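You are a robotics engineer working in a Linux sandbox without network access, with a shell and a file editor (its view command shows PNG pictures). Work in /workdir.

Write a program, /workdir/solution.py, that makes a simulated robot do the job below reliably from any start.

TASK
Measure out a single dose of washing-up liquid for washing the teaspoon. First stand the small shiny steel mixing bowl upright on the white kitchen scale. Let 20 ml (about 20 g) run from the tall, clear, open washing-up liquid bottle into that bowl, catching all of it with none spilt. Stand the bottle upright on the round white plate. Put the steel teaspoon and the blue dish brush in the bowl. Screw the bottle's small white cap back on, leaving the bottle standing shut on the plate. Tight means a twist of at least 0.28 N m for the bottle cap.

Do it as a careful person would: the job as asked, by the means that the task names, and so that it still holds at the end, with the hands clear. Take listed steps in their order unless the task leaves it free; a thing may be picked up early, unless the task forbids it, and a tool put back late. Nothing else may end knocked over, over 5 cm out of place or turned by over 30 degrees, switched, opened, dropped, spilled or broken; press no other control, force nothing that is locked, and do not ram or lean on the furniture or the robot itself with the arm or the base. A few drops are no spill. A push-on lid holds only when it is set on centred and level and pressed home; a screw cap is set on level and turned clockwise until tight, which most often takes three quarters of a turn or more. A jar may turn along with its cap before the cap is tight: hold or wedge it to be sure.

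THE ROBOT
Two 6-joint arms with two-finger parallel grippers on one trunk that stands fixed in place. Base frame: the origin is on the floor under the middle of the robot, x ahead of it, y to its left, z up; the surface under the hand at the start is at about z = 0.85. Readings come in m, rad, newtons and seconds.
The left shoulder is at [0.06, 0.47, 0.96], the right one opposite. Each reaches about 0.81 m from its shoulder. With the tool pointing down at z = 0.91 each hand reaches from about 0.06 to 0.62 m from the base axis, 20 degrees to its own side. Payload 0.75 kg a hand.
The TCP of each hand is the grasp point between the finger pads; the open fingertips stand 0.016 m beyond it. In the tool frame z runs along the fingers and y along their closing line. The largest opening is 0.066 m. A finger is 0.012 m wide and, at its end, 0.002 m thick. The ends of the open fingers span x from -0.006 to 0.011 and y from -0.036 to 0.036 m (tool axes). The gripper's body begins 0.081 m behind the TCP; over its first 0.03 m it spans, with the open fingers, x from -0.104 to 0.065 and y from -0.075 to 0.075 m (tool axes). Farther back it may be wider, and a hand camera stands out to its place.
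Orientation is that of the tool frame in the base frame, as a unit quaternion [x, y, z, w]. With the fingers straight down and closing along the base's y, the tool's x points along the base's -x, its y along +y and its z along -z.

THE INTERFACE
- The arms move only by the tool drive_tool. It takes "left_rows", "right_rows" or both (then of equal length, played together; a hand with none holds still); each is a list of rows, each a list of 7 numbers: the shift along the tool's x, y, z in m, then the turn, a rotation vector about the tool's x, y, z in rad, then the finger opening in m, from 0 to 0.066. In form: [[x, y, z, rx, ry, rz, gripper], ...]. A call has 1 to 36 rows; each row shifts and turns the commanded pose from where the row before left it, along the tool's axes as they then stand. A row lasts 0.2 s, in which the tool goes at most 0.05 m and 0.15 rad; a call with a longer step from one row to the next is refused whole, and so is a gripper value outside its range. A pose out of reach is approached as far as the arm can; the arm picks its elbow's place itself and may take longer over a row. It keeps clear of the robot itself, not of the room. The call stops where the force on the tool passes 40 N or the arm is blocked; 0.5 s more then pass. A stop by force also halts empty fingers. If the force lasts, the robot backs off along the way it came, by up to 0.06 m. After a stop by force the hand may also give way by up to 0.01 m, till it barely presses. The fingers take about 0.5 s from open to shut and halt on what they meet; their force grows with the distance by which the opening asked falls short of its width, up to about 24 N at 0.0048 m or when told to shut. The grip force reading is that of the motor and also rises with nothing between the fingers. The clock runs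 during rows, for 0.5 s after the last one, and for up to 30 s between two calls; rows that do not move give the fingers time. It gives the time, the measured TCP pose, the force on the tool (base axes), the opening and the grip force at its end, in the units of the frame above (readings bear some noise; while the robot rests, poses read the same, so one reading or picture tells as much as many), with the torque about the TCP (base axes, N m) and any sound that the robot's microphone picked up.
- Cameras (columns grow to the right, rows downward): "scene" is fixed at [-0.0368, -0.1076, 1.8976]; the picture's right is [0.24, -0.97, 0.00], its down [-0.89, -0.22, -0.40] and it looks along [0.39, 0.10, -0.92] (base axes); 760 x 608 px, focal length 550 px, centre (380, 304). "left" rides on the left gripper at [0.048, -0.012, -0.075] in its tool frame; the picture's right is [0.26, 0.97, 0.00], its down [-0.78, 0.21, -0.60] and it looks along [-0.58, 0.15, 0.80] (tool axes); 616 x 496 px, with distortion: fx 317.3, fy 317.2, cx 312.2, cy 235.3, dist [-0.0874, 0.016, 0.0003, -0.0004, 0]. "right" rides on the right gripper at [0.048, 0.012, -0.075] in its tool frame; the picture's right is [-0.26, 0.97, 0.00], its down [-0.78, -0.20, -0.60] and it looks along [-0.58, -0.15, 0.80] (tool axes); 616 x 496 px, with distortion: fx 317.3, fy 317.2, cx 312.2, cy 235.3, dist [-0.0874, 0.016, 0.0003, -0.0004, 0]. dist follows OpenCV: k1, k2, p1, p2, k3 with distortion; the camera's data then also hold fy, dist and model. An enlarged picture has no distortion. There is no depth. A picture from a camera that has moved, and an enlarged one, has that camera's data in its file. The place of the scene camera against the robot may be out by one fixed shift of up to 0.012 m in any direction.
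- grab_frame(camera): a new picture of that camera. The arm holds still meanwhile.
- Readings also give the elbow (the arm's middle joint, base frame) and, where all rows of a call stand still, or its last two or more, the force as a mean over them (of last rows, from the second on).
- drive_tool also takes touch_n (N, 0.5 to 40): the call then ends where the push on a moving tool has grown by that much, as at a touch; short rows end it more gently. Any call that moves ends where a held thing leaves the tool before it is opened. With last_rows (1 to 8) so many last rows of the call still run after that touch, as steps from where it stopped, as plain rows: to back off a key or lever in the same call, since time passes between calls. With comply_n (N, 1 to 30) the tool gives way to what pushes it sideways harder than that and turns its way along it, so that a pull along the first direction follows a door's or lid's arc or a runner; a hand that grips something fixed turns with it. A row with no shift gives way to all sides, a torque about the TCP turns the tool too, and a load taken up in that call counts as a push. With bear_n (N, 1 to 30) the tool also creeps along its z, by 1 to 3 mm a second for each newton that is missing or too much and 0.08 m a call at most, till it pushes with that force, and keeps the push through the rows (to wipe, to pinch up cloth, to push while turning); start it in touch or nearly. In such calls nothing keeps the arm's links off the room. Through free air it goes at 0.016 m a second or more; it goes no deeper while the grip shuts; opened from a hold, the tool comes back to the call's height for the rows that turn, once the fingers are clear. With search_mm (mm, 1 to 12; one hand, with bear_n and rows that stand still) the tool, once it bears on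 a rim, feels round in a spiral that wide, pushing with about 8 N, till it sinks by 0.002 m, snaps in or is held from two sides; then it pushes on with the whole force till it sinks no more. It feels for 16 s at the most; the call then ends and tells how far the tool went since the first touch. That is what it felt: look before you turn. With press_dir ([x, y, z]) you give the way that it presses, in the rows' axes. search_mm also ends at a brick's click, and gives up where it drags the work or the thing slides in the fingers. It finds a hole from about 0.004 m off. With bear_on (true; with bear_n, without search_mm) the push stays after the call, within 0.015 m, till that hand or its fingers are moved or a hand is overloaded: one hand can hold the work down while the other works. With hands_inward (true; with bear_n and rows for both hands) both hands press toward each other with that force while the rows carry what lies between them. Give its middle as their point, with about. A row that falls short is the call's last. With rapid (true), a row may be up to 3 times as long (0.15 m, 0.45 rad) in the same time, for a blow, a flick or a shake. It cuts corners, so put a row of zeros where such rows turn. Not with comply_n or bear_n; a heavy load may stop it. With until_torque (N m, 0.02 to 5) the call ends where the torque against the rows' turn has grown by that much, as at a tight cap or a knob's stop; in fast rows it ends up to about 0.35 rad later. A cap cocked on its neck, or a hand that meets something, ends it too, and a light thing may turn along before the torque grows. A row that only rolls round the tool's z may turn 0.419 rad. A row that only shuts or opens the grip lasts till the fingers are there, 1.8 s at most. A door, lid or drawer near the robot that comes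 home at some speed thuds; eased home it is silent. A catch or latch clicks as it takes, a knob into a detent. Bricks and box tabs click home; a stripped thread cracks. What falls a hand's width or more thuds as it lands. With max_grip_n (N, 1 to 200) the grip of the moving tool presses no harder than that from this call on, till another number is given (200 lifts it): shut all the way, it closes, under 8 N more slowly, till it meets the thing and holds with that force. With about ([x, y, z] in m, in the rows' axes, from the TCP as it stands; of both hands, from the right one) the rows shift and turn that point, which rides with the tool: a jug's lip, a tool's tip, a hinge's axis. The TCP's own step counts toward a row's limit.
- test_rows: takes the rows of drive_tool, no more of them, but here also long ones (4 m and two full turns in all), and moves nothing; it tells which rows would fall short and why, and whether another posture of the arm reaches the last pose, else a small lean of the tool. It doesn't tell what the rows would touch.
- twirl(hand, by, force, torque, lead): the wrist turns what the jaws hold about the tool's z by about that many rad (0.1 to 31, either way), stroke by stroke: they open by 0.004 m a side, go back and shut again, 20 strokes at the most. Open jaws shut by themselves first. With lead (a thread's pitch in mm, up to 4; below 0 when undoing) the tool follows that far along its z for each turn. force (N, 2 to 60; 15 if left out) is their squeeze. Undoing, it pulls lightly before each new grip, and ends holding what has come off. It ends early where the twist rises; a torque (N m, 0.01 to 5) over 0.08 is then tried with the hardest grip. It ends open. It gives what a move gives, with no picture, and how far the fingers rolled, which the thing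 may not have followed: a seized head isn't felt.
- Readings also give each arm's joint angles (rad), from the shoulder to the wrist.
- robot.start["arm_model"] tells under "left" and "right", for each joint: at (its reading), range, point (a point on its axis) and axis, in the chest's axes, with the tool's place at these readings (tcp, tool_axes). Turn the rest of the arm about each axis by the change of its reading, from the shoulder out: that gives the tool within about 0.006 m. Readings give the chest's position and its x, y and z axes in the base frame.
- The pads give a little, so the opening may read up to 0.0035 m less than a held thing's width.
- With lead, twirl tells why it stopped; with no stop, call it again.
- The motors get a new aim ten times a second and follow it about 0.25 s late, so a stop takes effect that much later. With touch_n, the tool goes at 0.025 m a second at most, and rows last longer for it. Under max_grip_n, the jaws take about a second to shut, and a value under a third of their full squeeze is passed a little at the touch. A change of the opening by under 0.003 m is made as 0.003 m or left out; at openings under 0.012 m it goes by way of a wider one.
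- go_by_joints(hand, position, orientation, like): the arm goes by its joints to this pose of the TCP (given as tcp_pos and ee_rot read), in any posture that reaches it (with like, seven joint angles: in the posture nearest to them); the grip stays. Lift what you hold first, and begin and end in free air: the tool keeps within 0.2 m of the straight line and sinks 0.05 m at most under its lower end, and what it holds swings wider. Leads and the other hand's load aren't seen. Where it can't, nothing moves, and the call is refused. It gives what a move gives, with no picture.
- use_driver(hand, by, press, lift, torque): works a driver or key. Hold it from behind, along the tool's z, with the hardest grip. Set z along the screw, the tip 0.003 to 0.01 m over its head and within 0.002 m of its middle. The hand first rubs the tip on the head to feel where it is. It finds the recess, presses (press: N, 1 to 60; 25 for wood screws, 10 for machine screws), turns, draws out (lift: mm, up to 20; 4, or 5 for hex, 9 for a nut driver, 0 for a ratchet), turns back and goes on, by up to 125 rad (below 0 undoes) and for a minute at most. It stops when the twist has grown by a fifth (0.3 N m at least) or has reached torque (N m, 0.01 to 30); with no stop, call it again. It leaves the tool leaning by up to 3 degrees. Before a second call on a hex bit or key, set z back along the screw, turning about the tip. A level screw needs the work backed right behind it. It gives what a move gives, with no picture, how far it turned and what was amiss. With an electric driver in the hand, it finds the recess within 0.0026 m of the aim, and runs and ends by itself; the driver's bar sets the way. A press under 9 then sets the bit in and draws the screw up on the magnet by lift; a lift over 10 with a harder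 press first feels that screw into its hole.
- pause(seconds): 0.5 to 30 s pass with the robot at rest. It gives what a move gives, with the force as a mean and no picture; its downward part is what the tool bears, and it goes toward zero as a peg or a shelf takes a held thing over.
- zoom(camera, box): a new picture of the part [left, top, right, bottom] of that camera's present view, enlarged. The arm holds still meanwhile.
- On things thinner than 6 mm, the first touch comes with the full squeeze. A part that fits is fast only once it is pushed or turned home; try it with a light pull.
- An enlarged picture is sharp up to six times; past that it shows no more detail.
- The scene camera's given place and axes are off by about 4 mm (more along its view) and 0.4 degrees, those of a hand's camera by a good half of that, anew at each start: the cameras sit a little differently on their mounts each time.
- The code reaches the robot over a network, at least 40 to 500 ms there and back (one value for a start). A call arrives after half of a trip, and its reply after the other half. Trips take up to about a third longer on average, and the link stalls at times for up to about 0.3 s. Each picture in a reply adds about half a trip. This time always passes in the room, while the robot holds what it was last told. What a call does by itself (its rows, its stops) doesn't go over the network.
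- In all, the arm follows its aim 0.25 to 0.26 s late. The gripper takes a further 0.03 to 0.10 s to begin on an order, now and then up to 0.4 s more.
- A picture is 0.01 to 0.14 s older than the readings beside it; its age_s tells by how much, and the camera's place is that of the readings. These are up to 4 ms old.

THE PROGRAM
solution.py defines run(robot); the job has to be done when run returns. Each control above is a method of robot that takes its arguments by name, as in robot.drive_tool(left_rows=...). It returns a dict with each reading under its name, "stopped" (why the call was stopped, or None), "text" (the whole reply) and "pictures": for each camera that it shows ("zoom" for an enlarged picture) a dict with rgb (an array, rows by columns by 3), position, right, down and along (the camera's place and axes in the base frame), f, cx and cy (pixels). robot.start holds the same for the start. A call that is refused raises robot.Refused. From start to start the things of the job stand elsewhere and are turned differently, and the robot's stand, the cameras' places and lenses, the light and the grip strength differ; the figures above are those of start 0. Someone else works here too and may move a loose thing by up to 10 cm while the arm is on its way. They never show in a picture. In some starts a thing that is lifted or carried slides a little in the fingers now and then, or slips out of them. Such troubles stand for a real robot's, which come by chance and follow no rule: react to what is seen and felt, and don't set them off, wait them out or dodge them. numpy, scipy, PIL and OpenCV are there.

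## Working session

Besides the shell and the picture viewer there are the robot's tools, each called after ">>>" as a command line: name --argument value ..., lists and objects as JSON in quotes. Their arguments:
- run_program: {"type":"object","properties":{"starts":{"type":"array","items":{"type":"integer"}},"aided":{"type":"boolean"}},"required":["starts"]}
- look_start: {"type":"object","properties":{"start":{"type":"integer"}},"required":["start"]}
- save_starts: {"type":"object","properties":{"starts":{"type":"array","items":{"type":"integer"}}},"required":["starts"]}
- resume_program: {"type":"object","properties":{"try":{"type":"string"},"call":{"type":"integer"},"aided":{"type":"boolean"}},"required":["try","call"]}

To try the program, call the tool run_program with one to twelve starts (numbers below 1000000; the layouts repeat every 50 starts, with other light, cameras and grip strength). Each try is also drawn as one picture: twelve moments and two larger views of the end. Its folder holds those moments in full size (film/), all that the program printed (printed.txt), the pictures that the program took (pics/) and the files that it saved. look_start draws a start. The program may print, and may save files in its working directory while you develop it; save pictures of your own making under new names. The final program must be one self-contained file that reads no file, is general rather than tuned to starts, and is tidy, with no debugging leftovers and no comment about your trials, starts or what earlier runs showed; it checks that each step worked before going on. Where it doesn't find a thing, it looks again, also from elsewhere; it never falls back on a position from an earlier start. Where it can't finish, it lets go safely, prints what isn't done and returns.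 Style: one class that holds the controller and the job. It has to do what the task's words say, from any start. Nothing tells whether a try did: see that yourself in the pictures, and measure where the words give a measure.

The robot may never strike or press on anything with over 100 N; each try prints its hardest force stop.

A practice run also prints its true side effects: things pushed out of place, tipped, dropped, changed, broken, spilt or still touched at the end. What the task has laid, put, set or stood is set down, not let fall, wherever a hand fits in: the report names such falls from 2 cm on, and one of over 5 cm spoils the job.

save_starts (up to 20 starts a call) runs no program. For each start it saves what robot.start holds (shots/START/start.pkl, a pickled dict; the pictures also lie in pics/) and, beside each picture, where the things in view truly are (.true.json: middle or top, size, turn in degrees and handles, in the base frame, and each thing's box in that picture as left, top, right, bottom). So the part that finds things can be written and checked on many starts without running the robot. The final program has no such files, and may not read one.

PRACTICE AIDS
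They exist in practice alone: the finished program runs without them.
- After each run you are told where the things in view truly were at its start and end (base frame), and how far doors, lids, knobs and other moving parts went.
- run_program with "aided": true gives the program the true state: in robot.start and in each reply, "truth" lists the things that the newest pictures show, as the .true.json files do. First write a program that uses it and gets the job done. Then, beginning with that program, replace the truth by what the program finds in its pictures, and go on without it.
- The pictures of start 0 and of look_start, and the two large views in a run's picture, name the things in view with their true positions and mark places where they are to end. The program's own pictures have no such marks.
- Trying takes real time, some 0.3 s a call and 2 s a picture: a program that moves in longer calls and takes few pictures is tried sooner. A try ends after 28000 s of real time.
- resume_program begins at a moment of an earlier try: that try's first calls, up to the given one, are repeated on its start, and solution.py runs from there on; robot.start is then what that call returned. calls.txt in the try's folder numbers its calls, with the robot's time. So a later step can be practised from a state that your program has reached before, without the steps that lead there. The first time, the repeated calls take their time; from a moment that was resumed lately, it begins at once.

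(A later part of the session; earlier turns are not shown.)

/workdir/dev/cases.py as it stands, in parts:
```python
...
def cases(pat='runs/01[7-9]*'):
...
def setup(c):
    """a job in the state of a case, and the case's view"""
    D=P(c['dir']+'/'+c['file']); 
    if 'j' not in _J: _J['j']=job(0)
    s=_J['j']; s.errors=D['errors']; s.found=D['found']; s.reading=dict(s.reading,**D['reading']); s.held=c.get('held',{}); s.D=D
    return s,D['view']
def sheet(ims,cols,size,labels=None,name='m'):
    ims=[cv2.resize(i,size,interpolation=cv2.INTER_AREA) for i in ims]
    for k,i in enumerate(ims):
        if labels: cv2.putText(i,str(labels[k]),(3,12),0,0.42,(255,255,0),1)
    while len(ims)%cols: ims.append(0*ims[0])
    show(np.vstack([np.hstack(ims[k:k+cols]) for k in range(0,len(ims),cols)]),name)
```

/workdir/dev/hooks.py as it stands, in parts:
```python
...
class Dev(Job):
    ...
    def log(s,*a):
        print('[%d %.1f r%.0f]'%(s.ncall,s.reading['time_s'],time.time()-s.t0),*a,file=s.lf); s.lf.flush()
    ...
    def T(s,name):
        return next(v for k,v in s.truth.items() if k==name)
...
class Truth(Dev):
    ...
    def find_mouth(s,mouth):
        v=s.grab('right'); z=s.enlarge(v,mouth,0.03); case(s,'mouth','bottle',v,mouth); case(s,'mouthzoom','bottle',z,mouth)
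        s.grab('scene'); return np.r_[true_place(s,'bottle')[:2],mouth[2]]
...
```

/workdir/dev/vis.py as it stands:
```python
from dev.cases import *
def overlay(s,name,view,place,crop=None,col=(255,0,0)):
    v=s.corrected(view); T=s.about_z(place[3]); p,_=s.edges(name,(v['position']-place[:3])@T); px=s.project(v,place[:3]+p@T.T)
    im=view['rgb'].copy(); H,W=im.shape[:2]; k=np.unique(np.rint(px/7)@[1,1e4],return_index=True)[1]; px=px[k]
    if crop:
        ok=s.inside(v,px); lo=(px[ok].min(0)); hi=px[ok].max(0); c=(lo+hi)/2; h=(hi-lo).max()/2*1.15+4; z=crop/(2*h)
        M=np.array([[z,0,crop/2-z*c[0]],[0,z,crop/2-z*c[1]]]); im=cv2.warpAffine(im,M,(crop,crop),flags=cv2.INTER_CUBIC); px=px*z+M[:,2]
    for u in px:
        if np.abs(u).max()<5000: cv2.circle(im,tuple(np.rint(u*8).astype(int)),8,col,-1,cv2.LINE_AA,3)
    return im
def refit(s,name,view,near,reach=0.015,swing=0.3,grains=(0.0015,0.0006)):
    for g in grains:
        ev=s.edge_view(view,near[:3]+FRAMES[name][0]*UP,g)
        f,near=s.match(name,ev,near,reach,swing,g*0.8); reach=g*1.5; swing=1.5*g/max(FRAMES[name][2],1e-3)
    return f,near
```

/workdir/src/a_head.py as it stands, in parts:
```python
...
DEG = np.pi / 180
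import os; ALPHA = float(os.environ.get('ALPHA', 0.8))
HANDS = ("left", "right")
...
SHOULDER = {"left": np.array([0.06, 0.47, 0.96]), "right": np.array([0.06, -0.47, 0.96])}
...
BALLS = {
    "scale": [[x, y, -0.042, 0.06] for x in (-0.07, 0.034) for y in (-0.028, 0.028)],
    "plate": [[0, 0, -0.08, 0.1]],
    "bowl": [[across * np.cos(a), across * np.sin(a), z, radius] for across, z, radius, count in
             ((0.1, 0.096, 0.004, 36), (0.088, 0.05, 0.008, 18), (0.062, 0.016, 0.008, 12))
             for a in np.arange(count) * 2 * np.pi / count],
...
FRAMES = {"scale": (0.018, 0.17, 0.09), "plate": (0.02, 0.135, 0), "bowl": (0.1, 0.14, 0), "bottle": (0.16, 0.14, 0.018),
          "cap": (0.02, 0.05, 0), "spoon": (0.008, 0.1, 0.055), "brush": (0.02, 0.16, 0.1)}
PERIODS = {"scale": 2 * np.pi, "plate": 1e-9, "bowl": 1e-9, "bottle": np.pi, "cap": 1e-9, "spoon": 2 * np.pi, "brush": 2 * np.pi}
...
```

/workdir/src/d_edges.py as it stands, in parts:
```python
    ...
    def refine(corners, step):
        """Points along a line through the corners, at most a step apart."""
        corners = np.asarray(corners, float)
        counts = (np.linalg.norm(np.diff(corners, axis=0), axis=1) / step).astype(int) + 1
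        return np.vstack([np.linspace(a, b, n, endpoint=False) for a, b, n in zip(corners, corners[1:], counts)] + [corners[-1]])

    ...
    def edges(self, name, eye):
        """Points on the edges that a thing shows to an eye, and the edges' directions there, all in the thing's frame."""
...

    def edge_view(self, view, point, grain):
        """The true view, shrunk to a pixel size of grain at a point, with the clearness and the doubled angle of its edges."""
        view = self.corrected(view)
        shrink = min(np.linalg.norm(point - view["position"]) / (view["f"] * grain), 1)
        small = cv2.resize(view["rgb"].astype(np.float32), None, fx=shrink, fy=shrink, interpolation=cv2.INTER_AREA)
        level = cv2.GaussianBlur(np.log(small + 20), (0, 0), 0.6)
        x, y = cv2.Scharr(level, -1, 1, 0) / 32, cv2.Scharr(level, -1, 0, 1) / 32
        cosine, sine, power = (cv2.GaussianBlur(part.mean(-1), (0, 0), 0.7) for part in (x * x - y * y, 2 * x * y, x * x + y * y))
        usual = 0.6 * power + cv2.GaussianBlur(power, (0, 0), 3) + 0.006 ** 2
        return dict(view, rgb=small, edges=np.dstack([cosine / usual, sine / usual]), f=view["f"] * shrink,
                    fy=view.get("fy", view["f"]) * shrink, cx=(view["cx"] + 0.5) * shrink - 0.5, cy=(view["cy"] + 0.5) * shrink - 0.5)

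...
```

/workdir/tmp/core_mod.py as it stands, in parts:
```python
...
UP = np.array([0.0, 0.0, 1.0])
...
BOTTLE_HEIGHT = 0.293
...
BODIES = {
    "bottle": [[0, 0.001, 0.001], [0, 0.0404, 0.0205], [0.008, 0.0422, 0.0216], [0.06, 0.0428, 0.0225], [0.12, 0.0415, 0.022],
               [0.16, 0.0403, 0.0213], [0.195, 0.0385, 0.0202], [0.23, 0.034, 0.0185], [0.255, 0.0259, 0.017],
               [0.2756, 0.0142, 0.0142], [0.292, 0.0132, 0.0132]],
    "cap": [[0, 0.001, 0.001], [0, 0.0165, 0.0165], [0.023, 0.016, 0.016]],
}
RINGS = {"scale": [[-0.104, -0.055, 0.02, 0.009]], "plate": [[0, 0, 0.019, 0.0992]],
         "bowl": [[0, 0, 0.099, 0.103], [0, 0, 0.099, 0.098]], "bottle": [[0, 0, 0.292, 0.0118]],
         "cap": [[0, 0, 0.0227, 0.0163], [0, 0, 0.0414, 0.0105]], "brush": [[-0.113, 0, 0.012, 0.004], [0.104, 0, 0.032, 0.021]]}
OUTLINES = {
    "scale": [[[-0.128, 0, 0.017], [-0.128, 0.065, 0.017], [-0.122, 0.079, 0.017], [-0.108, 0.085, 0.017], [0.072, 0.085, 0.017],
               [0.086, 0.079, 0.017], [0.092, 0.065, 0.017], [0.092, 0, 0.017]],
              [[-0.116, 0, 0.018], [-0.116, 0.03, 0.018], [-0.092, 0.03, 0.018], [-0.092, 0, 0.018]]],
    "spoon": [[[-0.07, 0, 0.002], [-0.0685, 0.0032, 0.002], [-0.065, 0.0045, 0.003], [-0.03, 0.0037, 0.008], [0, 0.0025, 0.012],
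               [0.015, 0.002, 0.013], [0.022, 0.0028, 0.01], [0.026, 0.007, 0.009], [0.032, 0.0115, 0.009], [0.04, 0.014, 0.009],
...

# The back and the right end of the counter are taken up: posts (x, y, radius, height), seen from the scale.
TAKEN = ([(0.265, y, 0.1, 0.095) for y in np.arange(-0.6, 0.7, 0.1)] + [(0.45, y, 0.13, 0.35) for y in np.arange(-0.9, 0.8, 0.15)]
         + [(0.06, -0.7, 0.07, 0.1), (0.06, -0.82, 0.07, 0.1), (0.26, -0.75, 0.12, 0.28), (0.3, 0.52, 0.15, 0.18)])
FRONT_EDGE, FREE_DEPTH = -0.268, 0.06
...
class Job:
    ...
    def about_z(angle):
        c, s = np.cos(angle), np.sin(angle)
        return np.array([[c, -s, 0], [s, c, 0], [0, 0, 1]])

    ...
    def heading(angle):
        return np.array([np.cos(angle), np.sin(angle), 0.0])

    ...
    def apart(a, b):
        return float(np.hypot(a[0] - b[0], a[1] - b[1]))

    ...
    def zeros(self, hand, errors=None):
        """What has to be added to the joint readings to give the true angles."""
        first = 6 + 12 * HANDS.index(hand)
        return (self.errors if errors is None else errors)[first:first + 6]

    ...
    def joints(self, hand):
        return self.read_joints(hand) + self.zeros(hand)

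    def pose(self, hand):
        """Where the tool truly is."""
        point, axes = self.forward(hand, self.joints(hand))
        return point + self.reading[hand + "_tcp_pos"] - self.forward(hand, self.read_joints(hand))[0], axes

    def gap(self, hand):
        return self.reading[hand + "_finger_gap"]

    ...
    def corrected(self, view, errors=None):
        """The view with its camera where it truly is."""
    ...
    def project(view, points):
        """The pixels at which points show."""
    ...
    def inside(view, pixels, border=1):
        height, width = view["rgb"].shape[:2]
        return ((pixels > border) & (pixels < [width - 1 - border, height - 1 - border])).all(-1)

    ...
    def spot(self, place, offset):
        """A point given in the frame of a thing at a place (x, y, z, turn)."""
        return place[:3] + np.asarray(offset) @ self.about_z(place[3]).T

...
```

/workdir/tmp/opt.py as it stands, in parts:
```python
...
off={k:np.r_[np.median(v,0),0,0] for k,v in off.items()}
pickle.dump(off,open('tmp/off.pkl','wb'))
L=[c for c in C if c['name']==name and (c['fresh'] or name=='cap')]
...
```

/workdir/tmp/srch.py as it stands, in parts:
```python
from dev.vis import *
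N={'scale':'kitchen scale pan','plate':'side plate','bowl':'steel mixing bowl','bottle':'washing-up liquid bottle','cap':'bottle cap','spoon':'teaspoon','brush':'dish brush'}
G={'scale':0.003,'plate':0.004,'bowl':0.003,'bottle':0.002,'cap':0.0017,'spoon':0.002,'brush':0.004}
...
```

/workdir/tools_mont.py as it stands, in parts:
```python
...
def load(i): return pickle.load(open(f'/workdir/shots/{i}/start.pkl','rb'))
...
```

View /workdir/tmp/m.png

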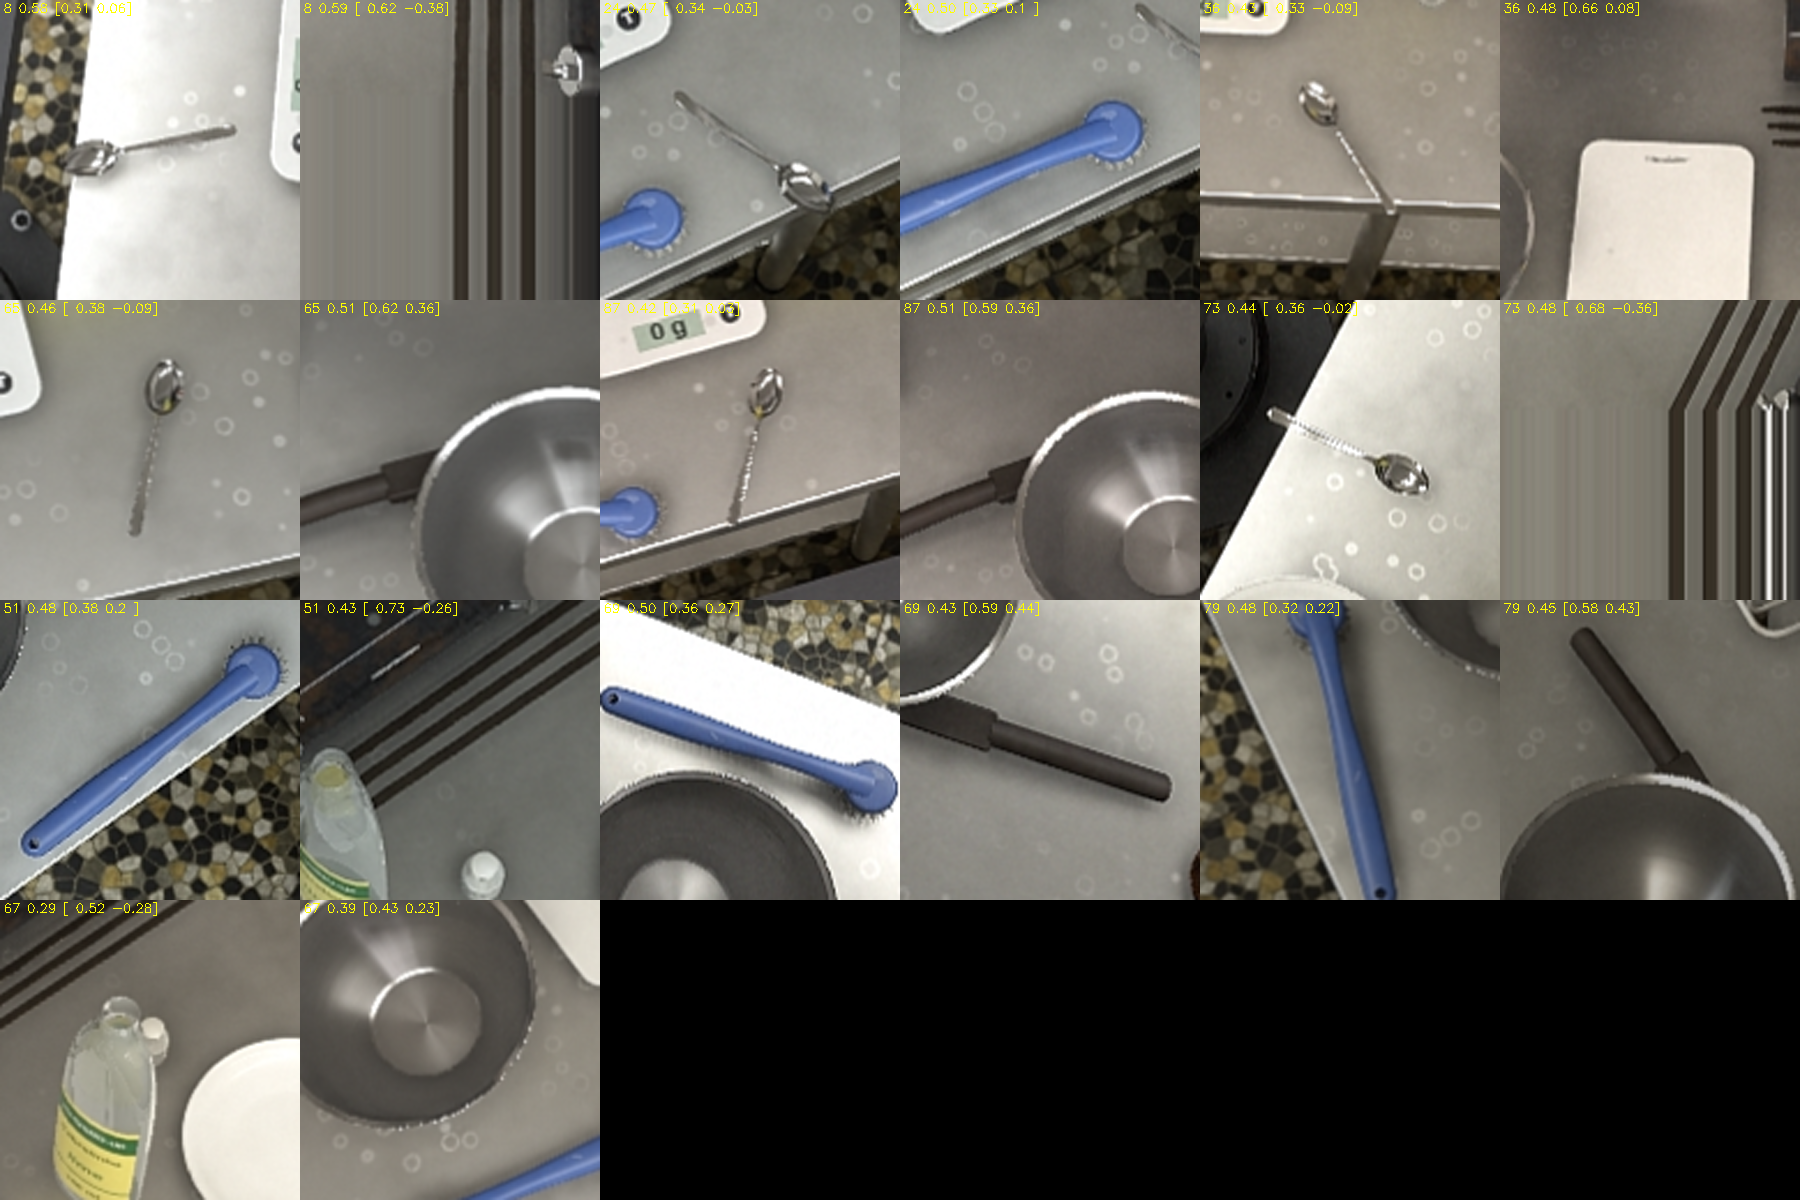

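```bash
cd /workdir && python3 - <<'E'
p='/workdir/src/d_edges.py'; t=open(p).read()
a=t.index('    def edge_view'); 
t=t[:a]+'''    def hiding(self, view, things):
        """Balls that hide the counter from a view: the arms, and the things named."""
        balls = [np.c_[self.spot(self.found[name], np.array(BALLS[name])[:, :3]), np.array(BALLS[name])[:, 3]] for name in things]
        for hand in HANDS:
            body = self.body(hand, self.joints(hand))[len(self.load[hand]):]
            balls += [self.refine(body[side:6:2], 0.004) * [1, 1, 1, 1.15] for side in (0, 1)]
            if hand != view["camera"]:
                balls += [body[6:12], self.refine([*body[12:], [*SHOULDER[hand], 0.05]], 0.03)]
        return np.vstack(balls)

    def edge_view(self, view, name, point, grain, things=()):
        """The true view, shrunk to pixels of about grain at a point, with each pixel's edge and whether it isn't hidden.

        An edge is the unit vector at twice its angle, times its clearness."""
        view = self.corrected(view)
        shrink = min(np.linalg.norm(point - view["position"]) / (view["f"] * grain), 1)
        small = cv2.resize(view["rgb"].astype(np.float32), None, fx=shrink, fy=shrink, interpolation=cv2.INTER_AREA)
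        view = dict(view, rgb=small, f=view["f"] * shrink, fy=view.get("fy", view["f"]) * shrink,
                    cx=(view["cx"] + 0.5) * shrink - 0.5, cy=(view["cy"] + 0.5) * shrink - 0.5)
        level = cv2.GaussianBlur(np.log(small + 20), (0, 0), 0.6)
        if name == "brush":
            level = 0.3 * (level[..., 2] - level[..., 0] - 0.25).clip(0)
        x, y = (np.atleast_3d(cv2.Scharr(level, -1, *order)) / 32 for order in ((1, 0), (0, 1)))
        cosine, sine, power = (cv2.GaussianBlur(part.mean(-1), (0, 0), 0.7) for part in (x * x - y * y, 2 * x * y, x * x + y * y))
        usual = 0.6 * power + cv2.GaussianBlur(power, (0, 0), 3) + 0.006 ** 2
        open_to_view = np.ones(power.shape, np.float32)
        balls = self.hiding(view, things)
        depths = (balls[:, :3] - view["position"]) @ view["axes"][:, 2]
        for pixel, radius, depth in zip(self.project(view, balls[:, :3]), balls[:, 3], depths):
            if depth > 1.5 * radius and np.abs(pixel).max() < 5000:
                cv2.circle(open_to_view, pixel.round().astype(int).tolist(), round(view["f"] * radius / depth), 0, -1)
        return dict(view, edges=np.dstack([cosine / usual, sine / usual, np.ones_like(usual)]) * open_to_view[..., None])

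    def fits(self, name, view, place, shifts):
        """How well a thing's edges lie on those of an edge view, at each of the shifts (x, y) from a place.

        The edges that run in a thing's main direction count for less, or any straight line would fit."""
        turn = self.about_z(place[3])
        points, tangents = self.edges(name, (view["position"] - place[:3]) @ turn)
        points = place[:3] + points @ turn.T
        pixels = self.project(view, points)
        kept = np.unique(np.rint(pixels / 3) @ [1, 1e4], return_index=True)[1]
        kept = kept[self.inside(view, pixels[kept], -0.3 * len(view["rgb"]))]
        if len(kept) < 12:
            return np.zeros(len(shifts))
        points, pixels = points[kept], pixels[kept]
        along, forth, aside = (self.project(view, points + 1e-3 * way) - pixels for way in (tangents[kept] @ turn.T, *np.eye(3)[:2]))
        places = np.c_[np.ones(len(shifts)), 1e3 * shifts].astype(np.float32) @ np.float32([pixels, forth, aside]).reshape(3, -1)
        found = cv2.remap(view["edges"], places.reshape(len(shifts), -1, 2), None, cv2.INTER_LINEAR)
        angle = 2 * np.arctan2(along[:, 0], -along[:, 1])
        ways = np.c_[np.cos(angle), np.sin(angle)]
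        weights = np.zeros((len(kept), 3, 2), np.float32)
        weights[:, :2, 0] = ways - ALPHA * ways.mean(0)
        weights[:, 2, 1] = (weights[:, :2, 0] * ways).sum(1)
        agreeing, seen = (found.reshape(len(shifts), -1) @ weights.reshape(-1, 2)).T
        return agreeing / (0.85 * seen + 0.15 * weights[:, 2, 1].sum() + 4)

    def match(self, name, view, near, reach, swing, step, expected=None):
        """The fit and the place of the best match on a grid of places within reach of one and turned by up to swing.

        Where the view leaves it open, the place keeps to the one expected."""
        ticks = np.arange(-np.ceil(reach / step), np.ceil(reach / step) + 1) * step
        shifts = np.stack(np.meshgrid(ticks, ticks), -1).reshape(-1, 2)
        swing, lever = min(swing, PERIODS[name] / 2), FRAMES[name][2]
        best = (-np.inf, near)
        for turn in np.linspace(-swing, swing, 2 * round(swing * lever / step) + 1):
            fits = self.fits(name, view, near + [0, 0, 0, turn], shifts)
            if expected is not None:
                off = near + [0, 0, 0, turn] - expected
                fits -= 0.06 * np.log1p((((off[:2] + shifts) ** 2).sum(1) + (0.05 * off[3]) ** 2) / 0.006 ** 2)
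            if fits.max() > best[0]:
                best = fits.max(), near + [*shifts[fits.argmax()], 0, turn]
        return best

'''
open(p,'w').write(t)
E
sed -i "s/ALPHA', 0.8/ALPHA', 0.6/" src/a_head.py
sed -i 's/s.edge_view(view,near\[:3\]/s.edge_view(view,name,near[:3]/; s/def refit(s,name,view,near,reach=0.015,swing=0.3,grains=(0.0015,0.0006)):/def refit(s,name,view,near,reach=0.015,swing=0.3,grains=(0.0015,0.0006),expected=None):/; s/swing,g\*0.8)/swing,g*0.8,expected)/' dev/vis.py
cat > tmp/a.py <<'E'
from dev.vis import *
C=[c for c in cases() if c['kind']=='locate' and int(c['file'][1:4])>45]
def st(c):
    s,v=setup(c); s.grip={h:s.gap(h) for h in HANDS}; return s,v
ims=[];lab=[]
for name in BALLS:
    L=[c for c in C if c['name']==name]; last={}; D=[]; F={0:[],1:[]}; W={0:[],1:[]}
    for c in L:
        s,v=st(c); hand=c['cam']!='scene'
        if not hand:
            f,p=refit(s,name,v,c['near'] if name=='cap' else c['true']); last[c['run']]=(p,c['true'])
            if name!='cap' or f>0.4: F[0].append(f)
        else:
            p0,t0=last[c['run']]; stale=s.apart(t0,c['true'])>0.002 or (name=='cap' and s.apart(c['near'],p0)>0.015)
            if stale: continue
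            f,p=refit(s,name,v,p0,expected=p0); F[1].append(f); D.append([*(p-p0)[:2]*1e3,(p-p0)[3]/DEG]); c['f']=f;c['p']=p;c['d']=s.apart(p,p0)
        for k in range(3):
            a=np.random.uniform(0,7); q=p+np.r_[np.random.uniform(0.03,0.1)*s.heading(a),0]
            W[hand].append(refit(s,name,v,q,expected=q if hand else None)[0])
    print(name,*['| cam%d n %d true %s false %s'%(h,len(F[h]),np.percentile(F[h],[0,10,50]).round(2),np.percentile(W[h],[50,90,100]).round(2)) for h in(0,1) if F[h]])
    if D: D=np.array(D); print('    hand-scene mean',D.mean(0).round(1),'sd',D.std(0).round(1),'max',np.abs(D).max(0).round(1))
    H=[c for c in L if 'f' in c]
    for c in sorted(H,key=lambda c:c['f'])[:2]+sorted(H,key=lambda c:-c['d'])[:1]:
        s,v=st(c); im=overlay(s,name,v,c['p']); m=s.edge_view(v,name,c['p'][:3],1e-5)['edges'][...,2]; im[m==0,1]=120; ims.append(im); lab.append('%s %s %.2f %.1f'%(c['run'][9:],c['file'][:6],c['f'],c['d']*1e3))
sheet(ims,6,(320,258),lab)
E
./py tmp/a.py
```

```text
scale | cam0 n 14 true [0.81 0.83 0.9 ] false [0.14 0.3  0.37]
plate | cam0 n 74 true [0.62 0.7  0.87] false [0.09 0.16 0.39] | cam1 n 10 true [0.39 0.58 0.72] false [0.01 0.06 0.1 ]
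    hand-scene mean [ 0.1  1.2 -0. ] sd [0.9 0.8 0. ] max [1.4 2.2 0. ]
bowl | cam0 n 51 true [0.55 0.63 0.78] false [0.1  0.16 0.26] | cam1 n 26 true [0.26 0.33 0.5 ] false [0.03 0.13 0.26]
    hand-scene mean [-0.   0.6 -0. ] sd [1.4 0.9 0. ] max [4.3 2.4 0. ]
bottle | cam0 n 52 true [0.48 0.54 0.63] false [0.12 0.2  0.29] | cam1 n 21 true [0.24 0.32 0.53] false [0.11 0.21 0.37]
    hand-scene mean [-0.8 -1.6 -0.1] sd [2.5 2.5 2.2] max [6.  6.  4.3]
cap | cam0 n 25 true [0.68 0.73 0.76] false [0.08 0.14 0.23] | cam1 n 11 true [0.69 0.69 0.71] false [0.05 0.12 0.2 ]
    hand-scene mean [-0.1 -0.  -0. ] sd [0.7 0.7 0. ] max [1.2 1.7 0. ]
spoon | cam0 n 24 true [0.4  0.51 0.63] false [0.13 0.26 0.38] | cam1 n 10 true [0.38 0.38 0.43] false [0.05 0.17 0.23]
    hand-scene mean [-0.8 -1.3  0.2] sd [3.5 1.6 1.8] max [8.6 4.8 4.2]
brush | cam0 n 22 true [0.46 0.54 0.6 ] false [0.14 0.21 0.3 ] | cam1 n 7 true [0.55 0.59 0.64] false [0.   0.23 0.26]
    hand-scene mean [-0.3 -1.2 -0.8] sd [1.  1.3 0.7] max [1.7 2.9 2. ]
```

View /workdir/tmp/m.png

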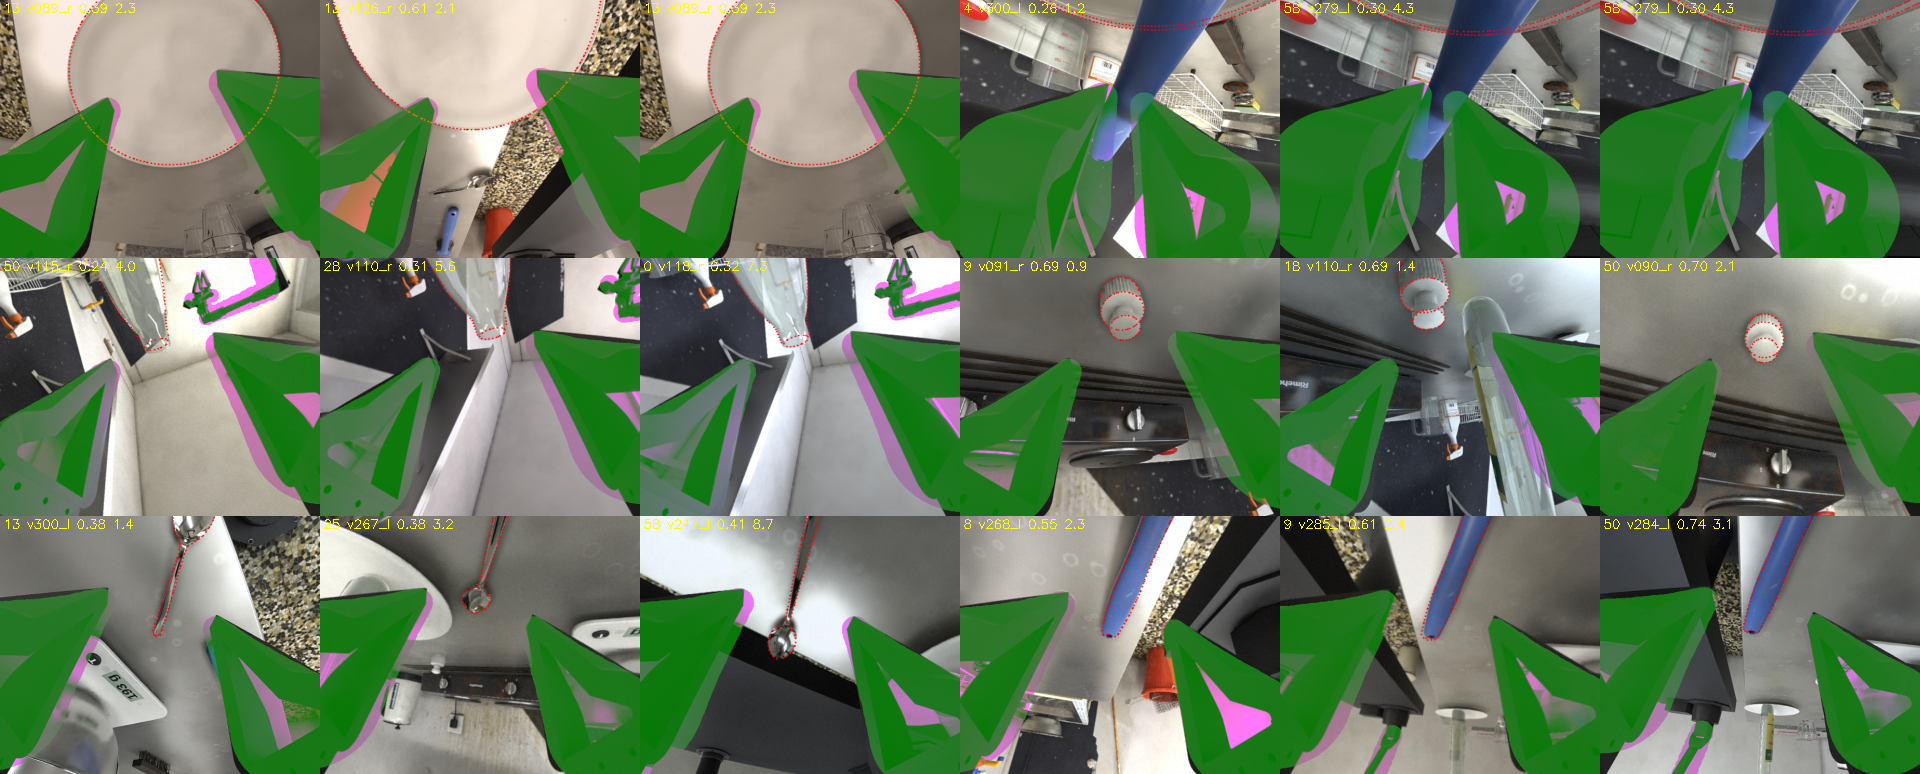

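```bash
cd /workdir && cat > tmp/opt2.py <<'E'
from dev.vis import *
import core_mod as M
name=sys.argv[1]
C=[c for c in cases() if c['kind']=='locate' and int(c['file'][1:4])>45 and c['name']==name]
V=[];last={}
for c in C:
    s,v=setup(c); s.grip={h:s.gap(h) for h in HANDS}
    if c['cam']=='scene': f,p=refit(s,name,v,c['true']); last[c['run']]=p,c['true']
    elif s.apart(last[c['run']][1],c['true'])>0.002: continue
    else: p=last[c['run']][0]
    V.append([c,[s.edge_view(v,name,p[:3],g) for g in(0.0009,0.0005)],p,p])
x=np.array(M.OUTLINES[name][0]); shape=x.shape; x=x.ravel()
def setx(x): M.OUTLINES[name]=[x.reshape(shape).tolist()]; s.shapes.clear()
tk=np.array([-1,0,1])*0.0004; SH=np.stack(np.meshgrid(tk,tk),-1).reshape(-1,2)
def score(x,k):
    setx(x); return np.mean([s.fits(name,a[1][k],a[2],SH).max()*(1 if a[0]['cam']=='scene' else 2) for a in V])
for rnd,(k,d) in enumerate([(0,0.001),(0,0.0007),(1,0.0005),(1,0.0004),(1,0.0003)]):
    setx(x); last={}
    for a in V:
        if a[0]['cam']=='scene': f,a[2]=s.match(name,a[1][k],a[2],0.003,0.03,0.0004); last[a[0]['run']]=a[2]
        else: f,a[2]=s.match(name,a[1][k],last[a[0]['run']],0.002,0.01,0.0004)
    best=score(x,k)
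    for i in range(len(x)):
        if (i%3==0 and i not in(0,len(x)-3)) or (i%3==1 and x[i]==0): continue
        for sg in(1,-1):
            moved=False
            for _ in range(3):
                y=x.copy(); y[i]+=sg*d*(0.5 if i%3==1 else 1); sc=score(y,k)
                if sc<=best+0.0005: break
                x,best,moved=y,sc,True
            if moved: break
    print(rnd,round(best,3),flush=True)
setx(x); print(np.round(M.OUTLINES[name],4).tolist())
print([(a[0]['cam'][0],round(float(s.fits(name,a[1][1],a[2],SH).max()),2)) for a in V])
E
export OMP_NUM_THREADS=1; (./py tmp/opt2.py brush > tmp/1.txt 2>&1 &) ; sleep 1; ./py tmp/opt2.py spoon; cat tmp/1.txt
```

```text
0 0.688
1 0.719
2 0.744
3 0.754
4 0.758
[[[-0.0713, 0.0, 0.002], [-0.0685, 0.0034, 0.003], [-0.065, 0.004, 0.0023], [-0.03, 0.0031, 0.006], [0.0, 0.0016, 0.011], [0.015, 0.002, 0.013], [0.022, 0.0027, 0.0109], [0.026, 0.0065, 0.01], [0.032, 0.0117, 0.0095], [0.04, 0.0142, 0.009], [0.047, 0.0144, 0.0085], [0.056, 0.0126, 0.009], [0.064, 0.0084, 0.0107], [0.068, 0.004, 0.0107], [0.069, 0.0, 0.009]]]
[('s', 0.63), ('s', 0.67), ('s', 0.68), ('l', 0.44), ('s', 0.66), ('s', 0.66), ('l', 0.62), ('s', 0.6), ('s', 0.6), ('l', 0.57), ('s', 0.66), ('s', 0.64), ('s', 0.64), ('l', 0.6), ('s', 0.65), ('s', 0.67), ('l', 0.49), ('s', 0.63), ('s', 0.71), ('s', 0.7), ('l', 0.44), ('s', 0.71), ('s', 0.71), ('l', 0.57), ('s', 0.7), ('s', 0.7), ('l', 0.54), ('s', 0.58), ('s', 0.35), ('l', 0.23), ('s', 0.63), ('s', 0.71), ('s', 0.72), ('l', 0.58)]
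0 0.881
1 0.919
2 0.862
3 0.869
4 0.867
[[[-0.1217, 0.0, 0.007], [-0.121, 0.0057, 0.0077], [-0.114, 0.0105, 0.0058], [-0.06, 0.0122, 0.0088], [-0.03, 0.0112, 0.0145], [0.0, 0.009, 0.02], [0.035, 0.0074, 0.029], [0.07, 0.0087, 0.0321], [0.086, 0.01, 0.031]]]
[('s', 0.63), ('s', 0.68), ('s', 0.63), ('s', 0.63), ('l', 0.78), ('s', 0.71), ('s', 0.71), ('l', 0.68), ('s', 0.69), ('s', 0.65), ('s', 0.65), ('l', 0.76), ('s', 0.71), ('s', 0.71), ('l', 0.81), ('s', 0.65), ('s', 0.62), ('s', 0.67), ('s', 0.6), ('s', 0.59), ('l', 0.74), ('s', 0.74), ('s', 0.74), ('l', 0.77), ('s', 0.67), ('s', 0.7), ('s', 0.7), ('s', 0.49), ('l', 0.75)]
```

```bash
cd /workdir && python3 - <<'E'
p='/workdir/src/a_head.py'; t=open(p).read()
a=t.index('    "spoon": [[[-0.07, 0'); b=t.index('}\n\n# The back and')
t=t[:a]+'''    "spoon": [[[-0.0705, 0, 0.002], [-0.0685, 0.0034, 0.002], [-0.065, 0.0041, 0.0023], [-0.03, 0.0032, 0.0065], [0, 0.002, 0.011],
               [0.015, 0.002, 0.013], [0.022, 0.0027, 0.011], [0.026, 0.0065, 0.01], [0.032, 0.0117, 0.0095], [0.04, 0.0142, 0.009],
               [0.047, 0.0144, 0.009], [0.056, 0.0126, 0.009], [0.064, 0.0084, 0.01], [0.068, 0.004, 0.01], [0.069, 0, 0.01]]],
    "brush": [[[-0.123, 0, 0.007], [-0.121, 0.0057, 0.007], [-0.114, 0.0105, 0.006], [-0.06, 0.0122, 0.009], [-0.03, 0.0112, 0.0145],
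               [0, 0.009, 0.02], [0.035, 0.0074, 0.028], [0.07, 0.0087, 0.032], [0.086, 0.01, 0.032]]],
'''+t[b:]
t=t.replace("[-0.113, 0, 0.012, 0.004], [0.104, 0, 0.032, 0.021]","[0.104, 0, 0.032, 0.0205]")
open(p,'w').write(t)
E
cat > tmp/a.py <<'E'
from dev.vis import *
import core_mod as M
C=cases(); off=P('tmp/off.pkl'); ims=[];lab=[]
for c in C:
    if c['name']=='spoon' and c['run']=='018_start58' and c['kind']=='locate' and int(c['file'][1:4])>100:
        s,v=setup(c); s.grip={h:s.gap(h) for h in HANDS}; f,p=refit(s,'spoon',v,c['true']+off[c['run']]); ims.append(overlay(s,'spoon',v,p,380)); lab.append('%.2f %s'%(f,((p-c['true']-off[c['run']])*1e3).round(1)))
for c in C:
    if c['kind']=='heldcap':
        s,v=setup(c); s.grip={h:s.gap(h) for h in HANDS}; p,R=s.pose('right'); near=np.r_[p+R@c['held']['right'][1],0]
        best=max((refit(s,'cap',v,near+[0,0,dz,0],0.01,grains=(0.0008,0.0004)) for dz in np.arange(-0.006,0.0061,0.001)),key=lambda a:a[0]); f,q=best
        f0,q0=refit(s,'cap',v,near,0.01,grains=(0.0008,0.0004))
        print(c['run'],'%.2f'%f,(R.T@(q[:3]-p)*1e3).round(1),'fixed z %.2f'%f0,(R.T@(q0[:3]-p)*1e3).round(1),'tilt',(np.arccos(-R[2,2])/DEG).round(1))
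        if len(ims)<5: ims.append(overlay(s,'cap',v,q,380)); lab.append('%.2f'%f)
for c in C:
    if c['kind']=='mouthzoom':
        s,v=setup(c); s.grip={h:s.gap(h) for h in HANDS}; t=s.D['truth'].get('washing-up liquid bottle'); 
        near=np.r_[c['near']-BOTTLE_HEIGHT*UP,t['yaw']*DEG]+off[c['run']]
        ev=s.edge_view(v,'bottle',c['near'],0.0005); f,q=s.match('bottle',ev,near,0.02,0.1,0.0005)
        print(c['run'],'%.2f'%f,((q-near)*1e3).round(1),t['tilt']); ims.append(overlay(s,'bottle',v,q,380)); lab.append('%.2f tilt %s'%(f,t['tilt']))
sheet(ims,4,(440,440),lab)
E
./py tmp/a.py
```

```text
017_start4 0.55 [ 1.6  0.1 19.7] fixed z 0.54 [ 2.2  0.6 18.7] tilt 0.6
017_start8 0.49 [-1.1 -0.  18.3] fixed z 0.49 [-2.  -0.5 19.3] tilt 0.6
018_start10 0.44 [-3.  -0.4 16.7] fixed z 0.29 [-4.8 -1.3 18.7] tilt 0.4
018_start18 0.42 [ 0.7 -0.  23.5] fixed z 0.27 [-7.  -2.2 18.4] tilt 0.8
018_start50 0.46 [-9.   0.3 18.8] fixed z 0.46 [-9.   0.3 18.8] tilt 0.9
018_start58 0.40 [-4.4 -0.1 22. ] fixed z 0.27 [-2.8  0.9 20. ] tilt 0.3
018_start9 0.46 [-2.4 -0.1 17.3] fixed z 0.36 [-4.  -0.6 19.3] tilt 0.5
017_start4 0.52 [-5.  -2.5  0.  25. ] 1
017_start8 0.47 [-6.5 -2.   0.   0. ] 1
018_start10 0.56 [-5.5 -0.5  0.  75. ] 0
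018_start18 0.27 [  -2.   -1.    0. -100.] 5
018_start50 0.38 [-12.5  -7.    0.    0. ] 3
018_start58 0.39 [-12.5  -5.    0.    0. ] 3
018_start9 0.48 [-4.  -2.5  0.  25. ] 1
```

View /workdir/tmp/m.png

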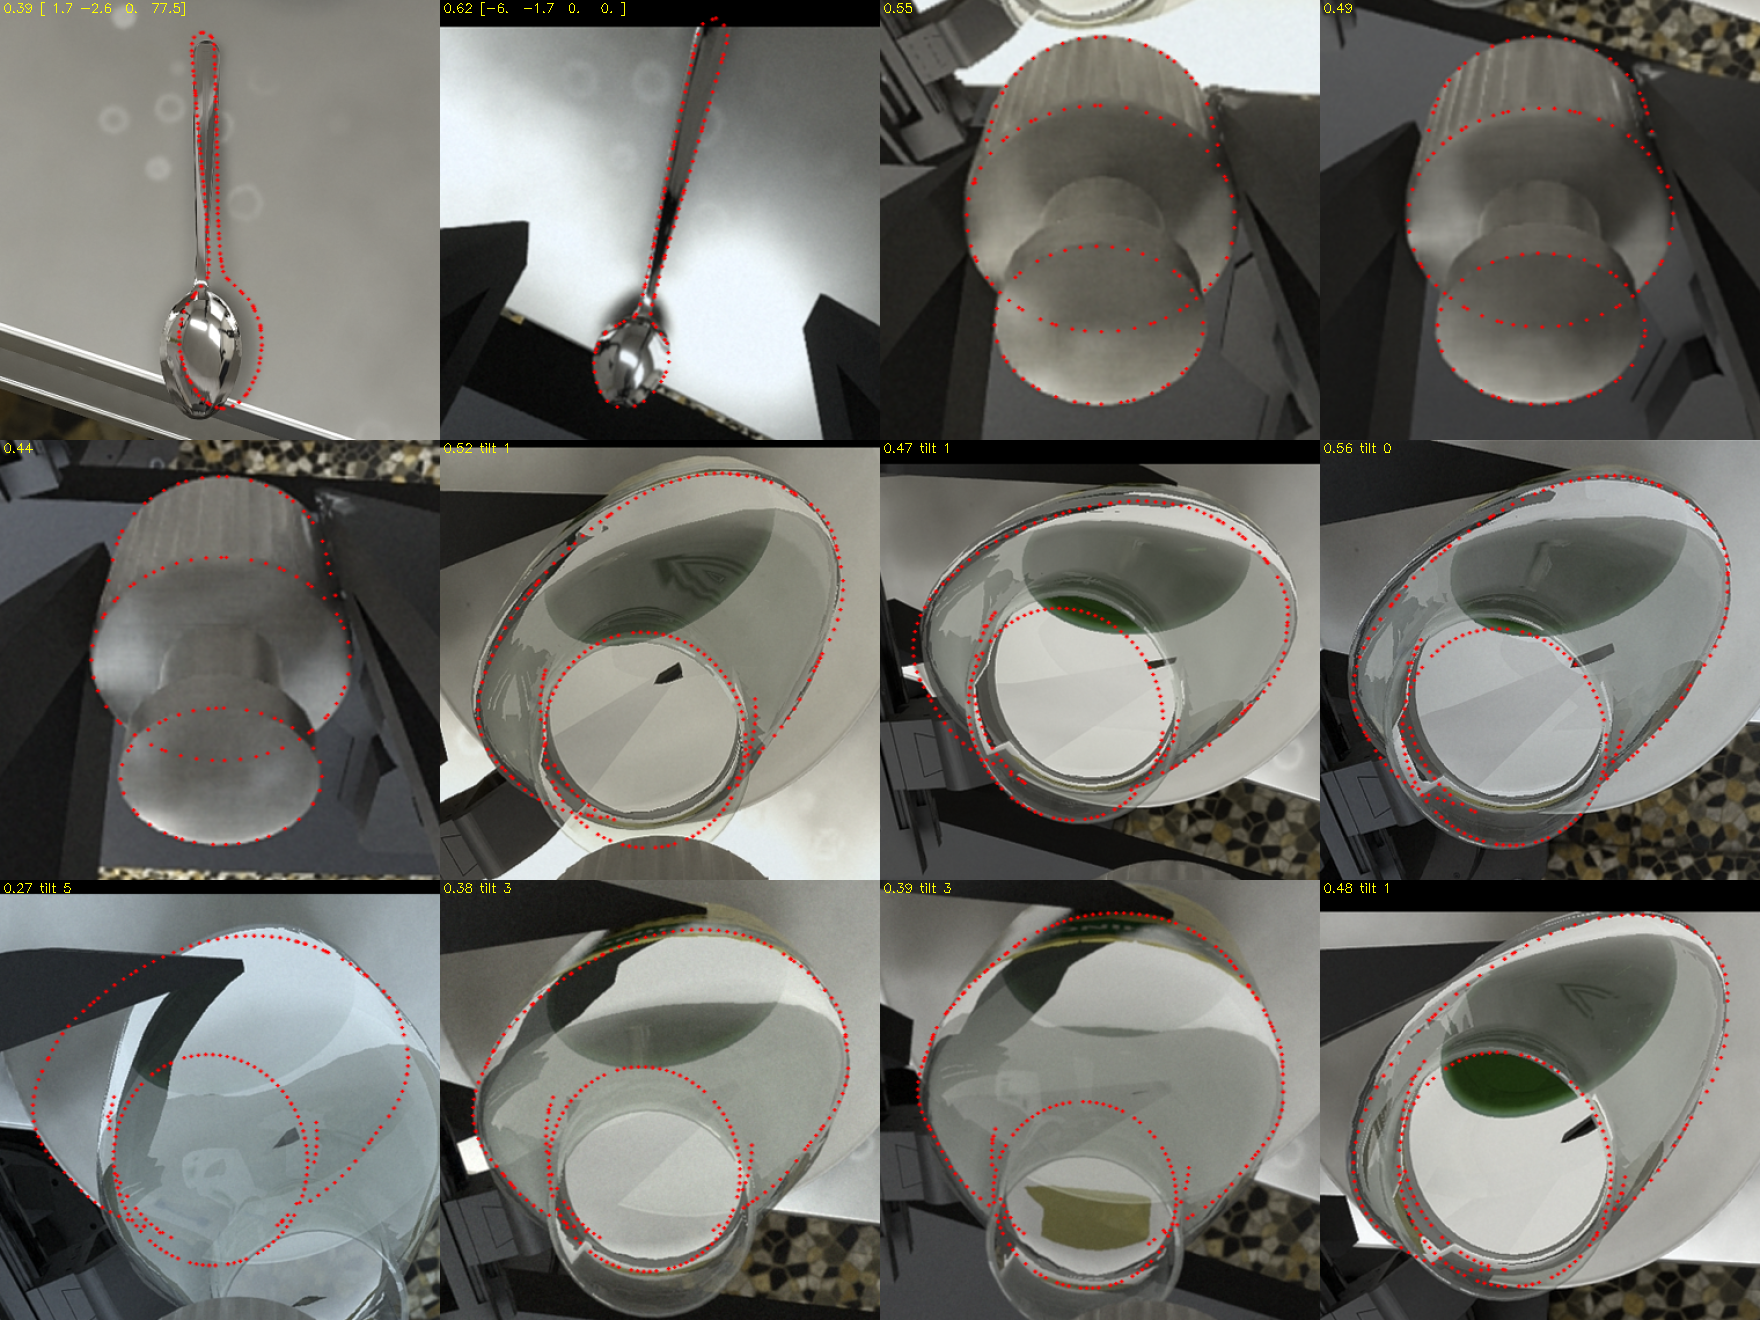

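```bash
cd /workdir && cat > tmp/a.py <<'E'
from dev.vis import *
import core_mod as M
C=cases(); off=P('tmp/off.pkl'); ims=[];lab=[]
M.PERIODS['neck']=1e-9; M.FRAMES['neck']=(0,0.03,0)
V=[]
for c in C:
    if c['kind']=='mouthzoom':
        s,v=setup(c); s.grip={h:s.gap(h) for h in HANDS}; near=np.r_[c['near'],0]+off[c['run']]
        V.append([c,s.edge_view(v,'neck',c['near'],0.0003),near])
def setx(x):
    M.BODIES['neck']=[[x[3],x[4],x[4]],[0,x[0],x[0]]]; M.RINGS['neck']=[[0,0,0,x[0]],[0,0,x[2],x[1]]]; s.shapes.clear()
best=[]
for r0 in(0.0115,0.012,0.0125,0.013,0.0135,0.014):
  for r1 in(0.0115,0.012,0.0125,0.013,0.0135):
    for z in(-0.012,-0.016,-0.02):
        x=np.array([r0,r1,z,z,r0]); setx(x); R=[s.match('neck',a[1],a[2],0.03,0,0.0005) for a in V]; best.append((np.mean([r[0] for r in R]),x,R))
best.sort(key=lambda a:-a[0])
for b in best[:8]: print(round(b[0],3),b[1]*1e3,[round(float(r[0]),2) for r in b[2]])
setx(best[0][1])
for a,r in zip(V,best[0][2]):
    s,v=setup(a[0]); ims.append(overlay(s,'neck',v,r[1],440)); lab.append('%.2f %s'%(r[0],((r[1]-a[2])*1e3).round(1)[:2]))
sheet(ims,4,(440,440),lab)
E
./py tmp/a.py
```

```text
0.446 [ 12.5  12.5 -20.  -20.   12.5] [0.34, 0.51, 0.51, 0.27, 0.58, 0.45, 0.47]
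0.442 [ 12.5  13.  -20.  -20.   12.5] [0.35, 0.5, 0.53, 0.26, 0.53, 0.42, 0.52]
0.437 [ 12.5  12.  -20.  -20.   12.5] [0.31, 0.52, 0.52, 0.27, 0.57, 0.4, 0.47]
0.436 [ 12.5  11.5 -16.  -16.   12.5] [0.37, 0.51, 0.49, 0.24, 0.55, 0.41, 0.47]
0.433 [ 12.5  12.  -16.  -16.   12.5] [0.34, 0.52, 0.49, 0.23, 0.55, 0.4, 0.5]
0.433 [ 12.5  11.5 -12.  -12.   12.5] [0.38, 0.49, 0.49, 0.23, 0.54, 0.4, 0.51]
0.433 [ 12.5  12.  -12.  -12.   12.5] [0.36, 0.49, 0.54, 0.24, 0.53, 0.36, 0.51]
0.432 [ 12.5  13.5 -20.  -20.   12.5] [0.35, 0.54, 0.51, 0.25, 0.48, 0.37, 0.51]
```

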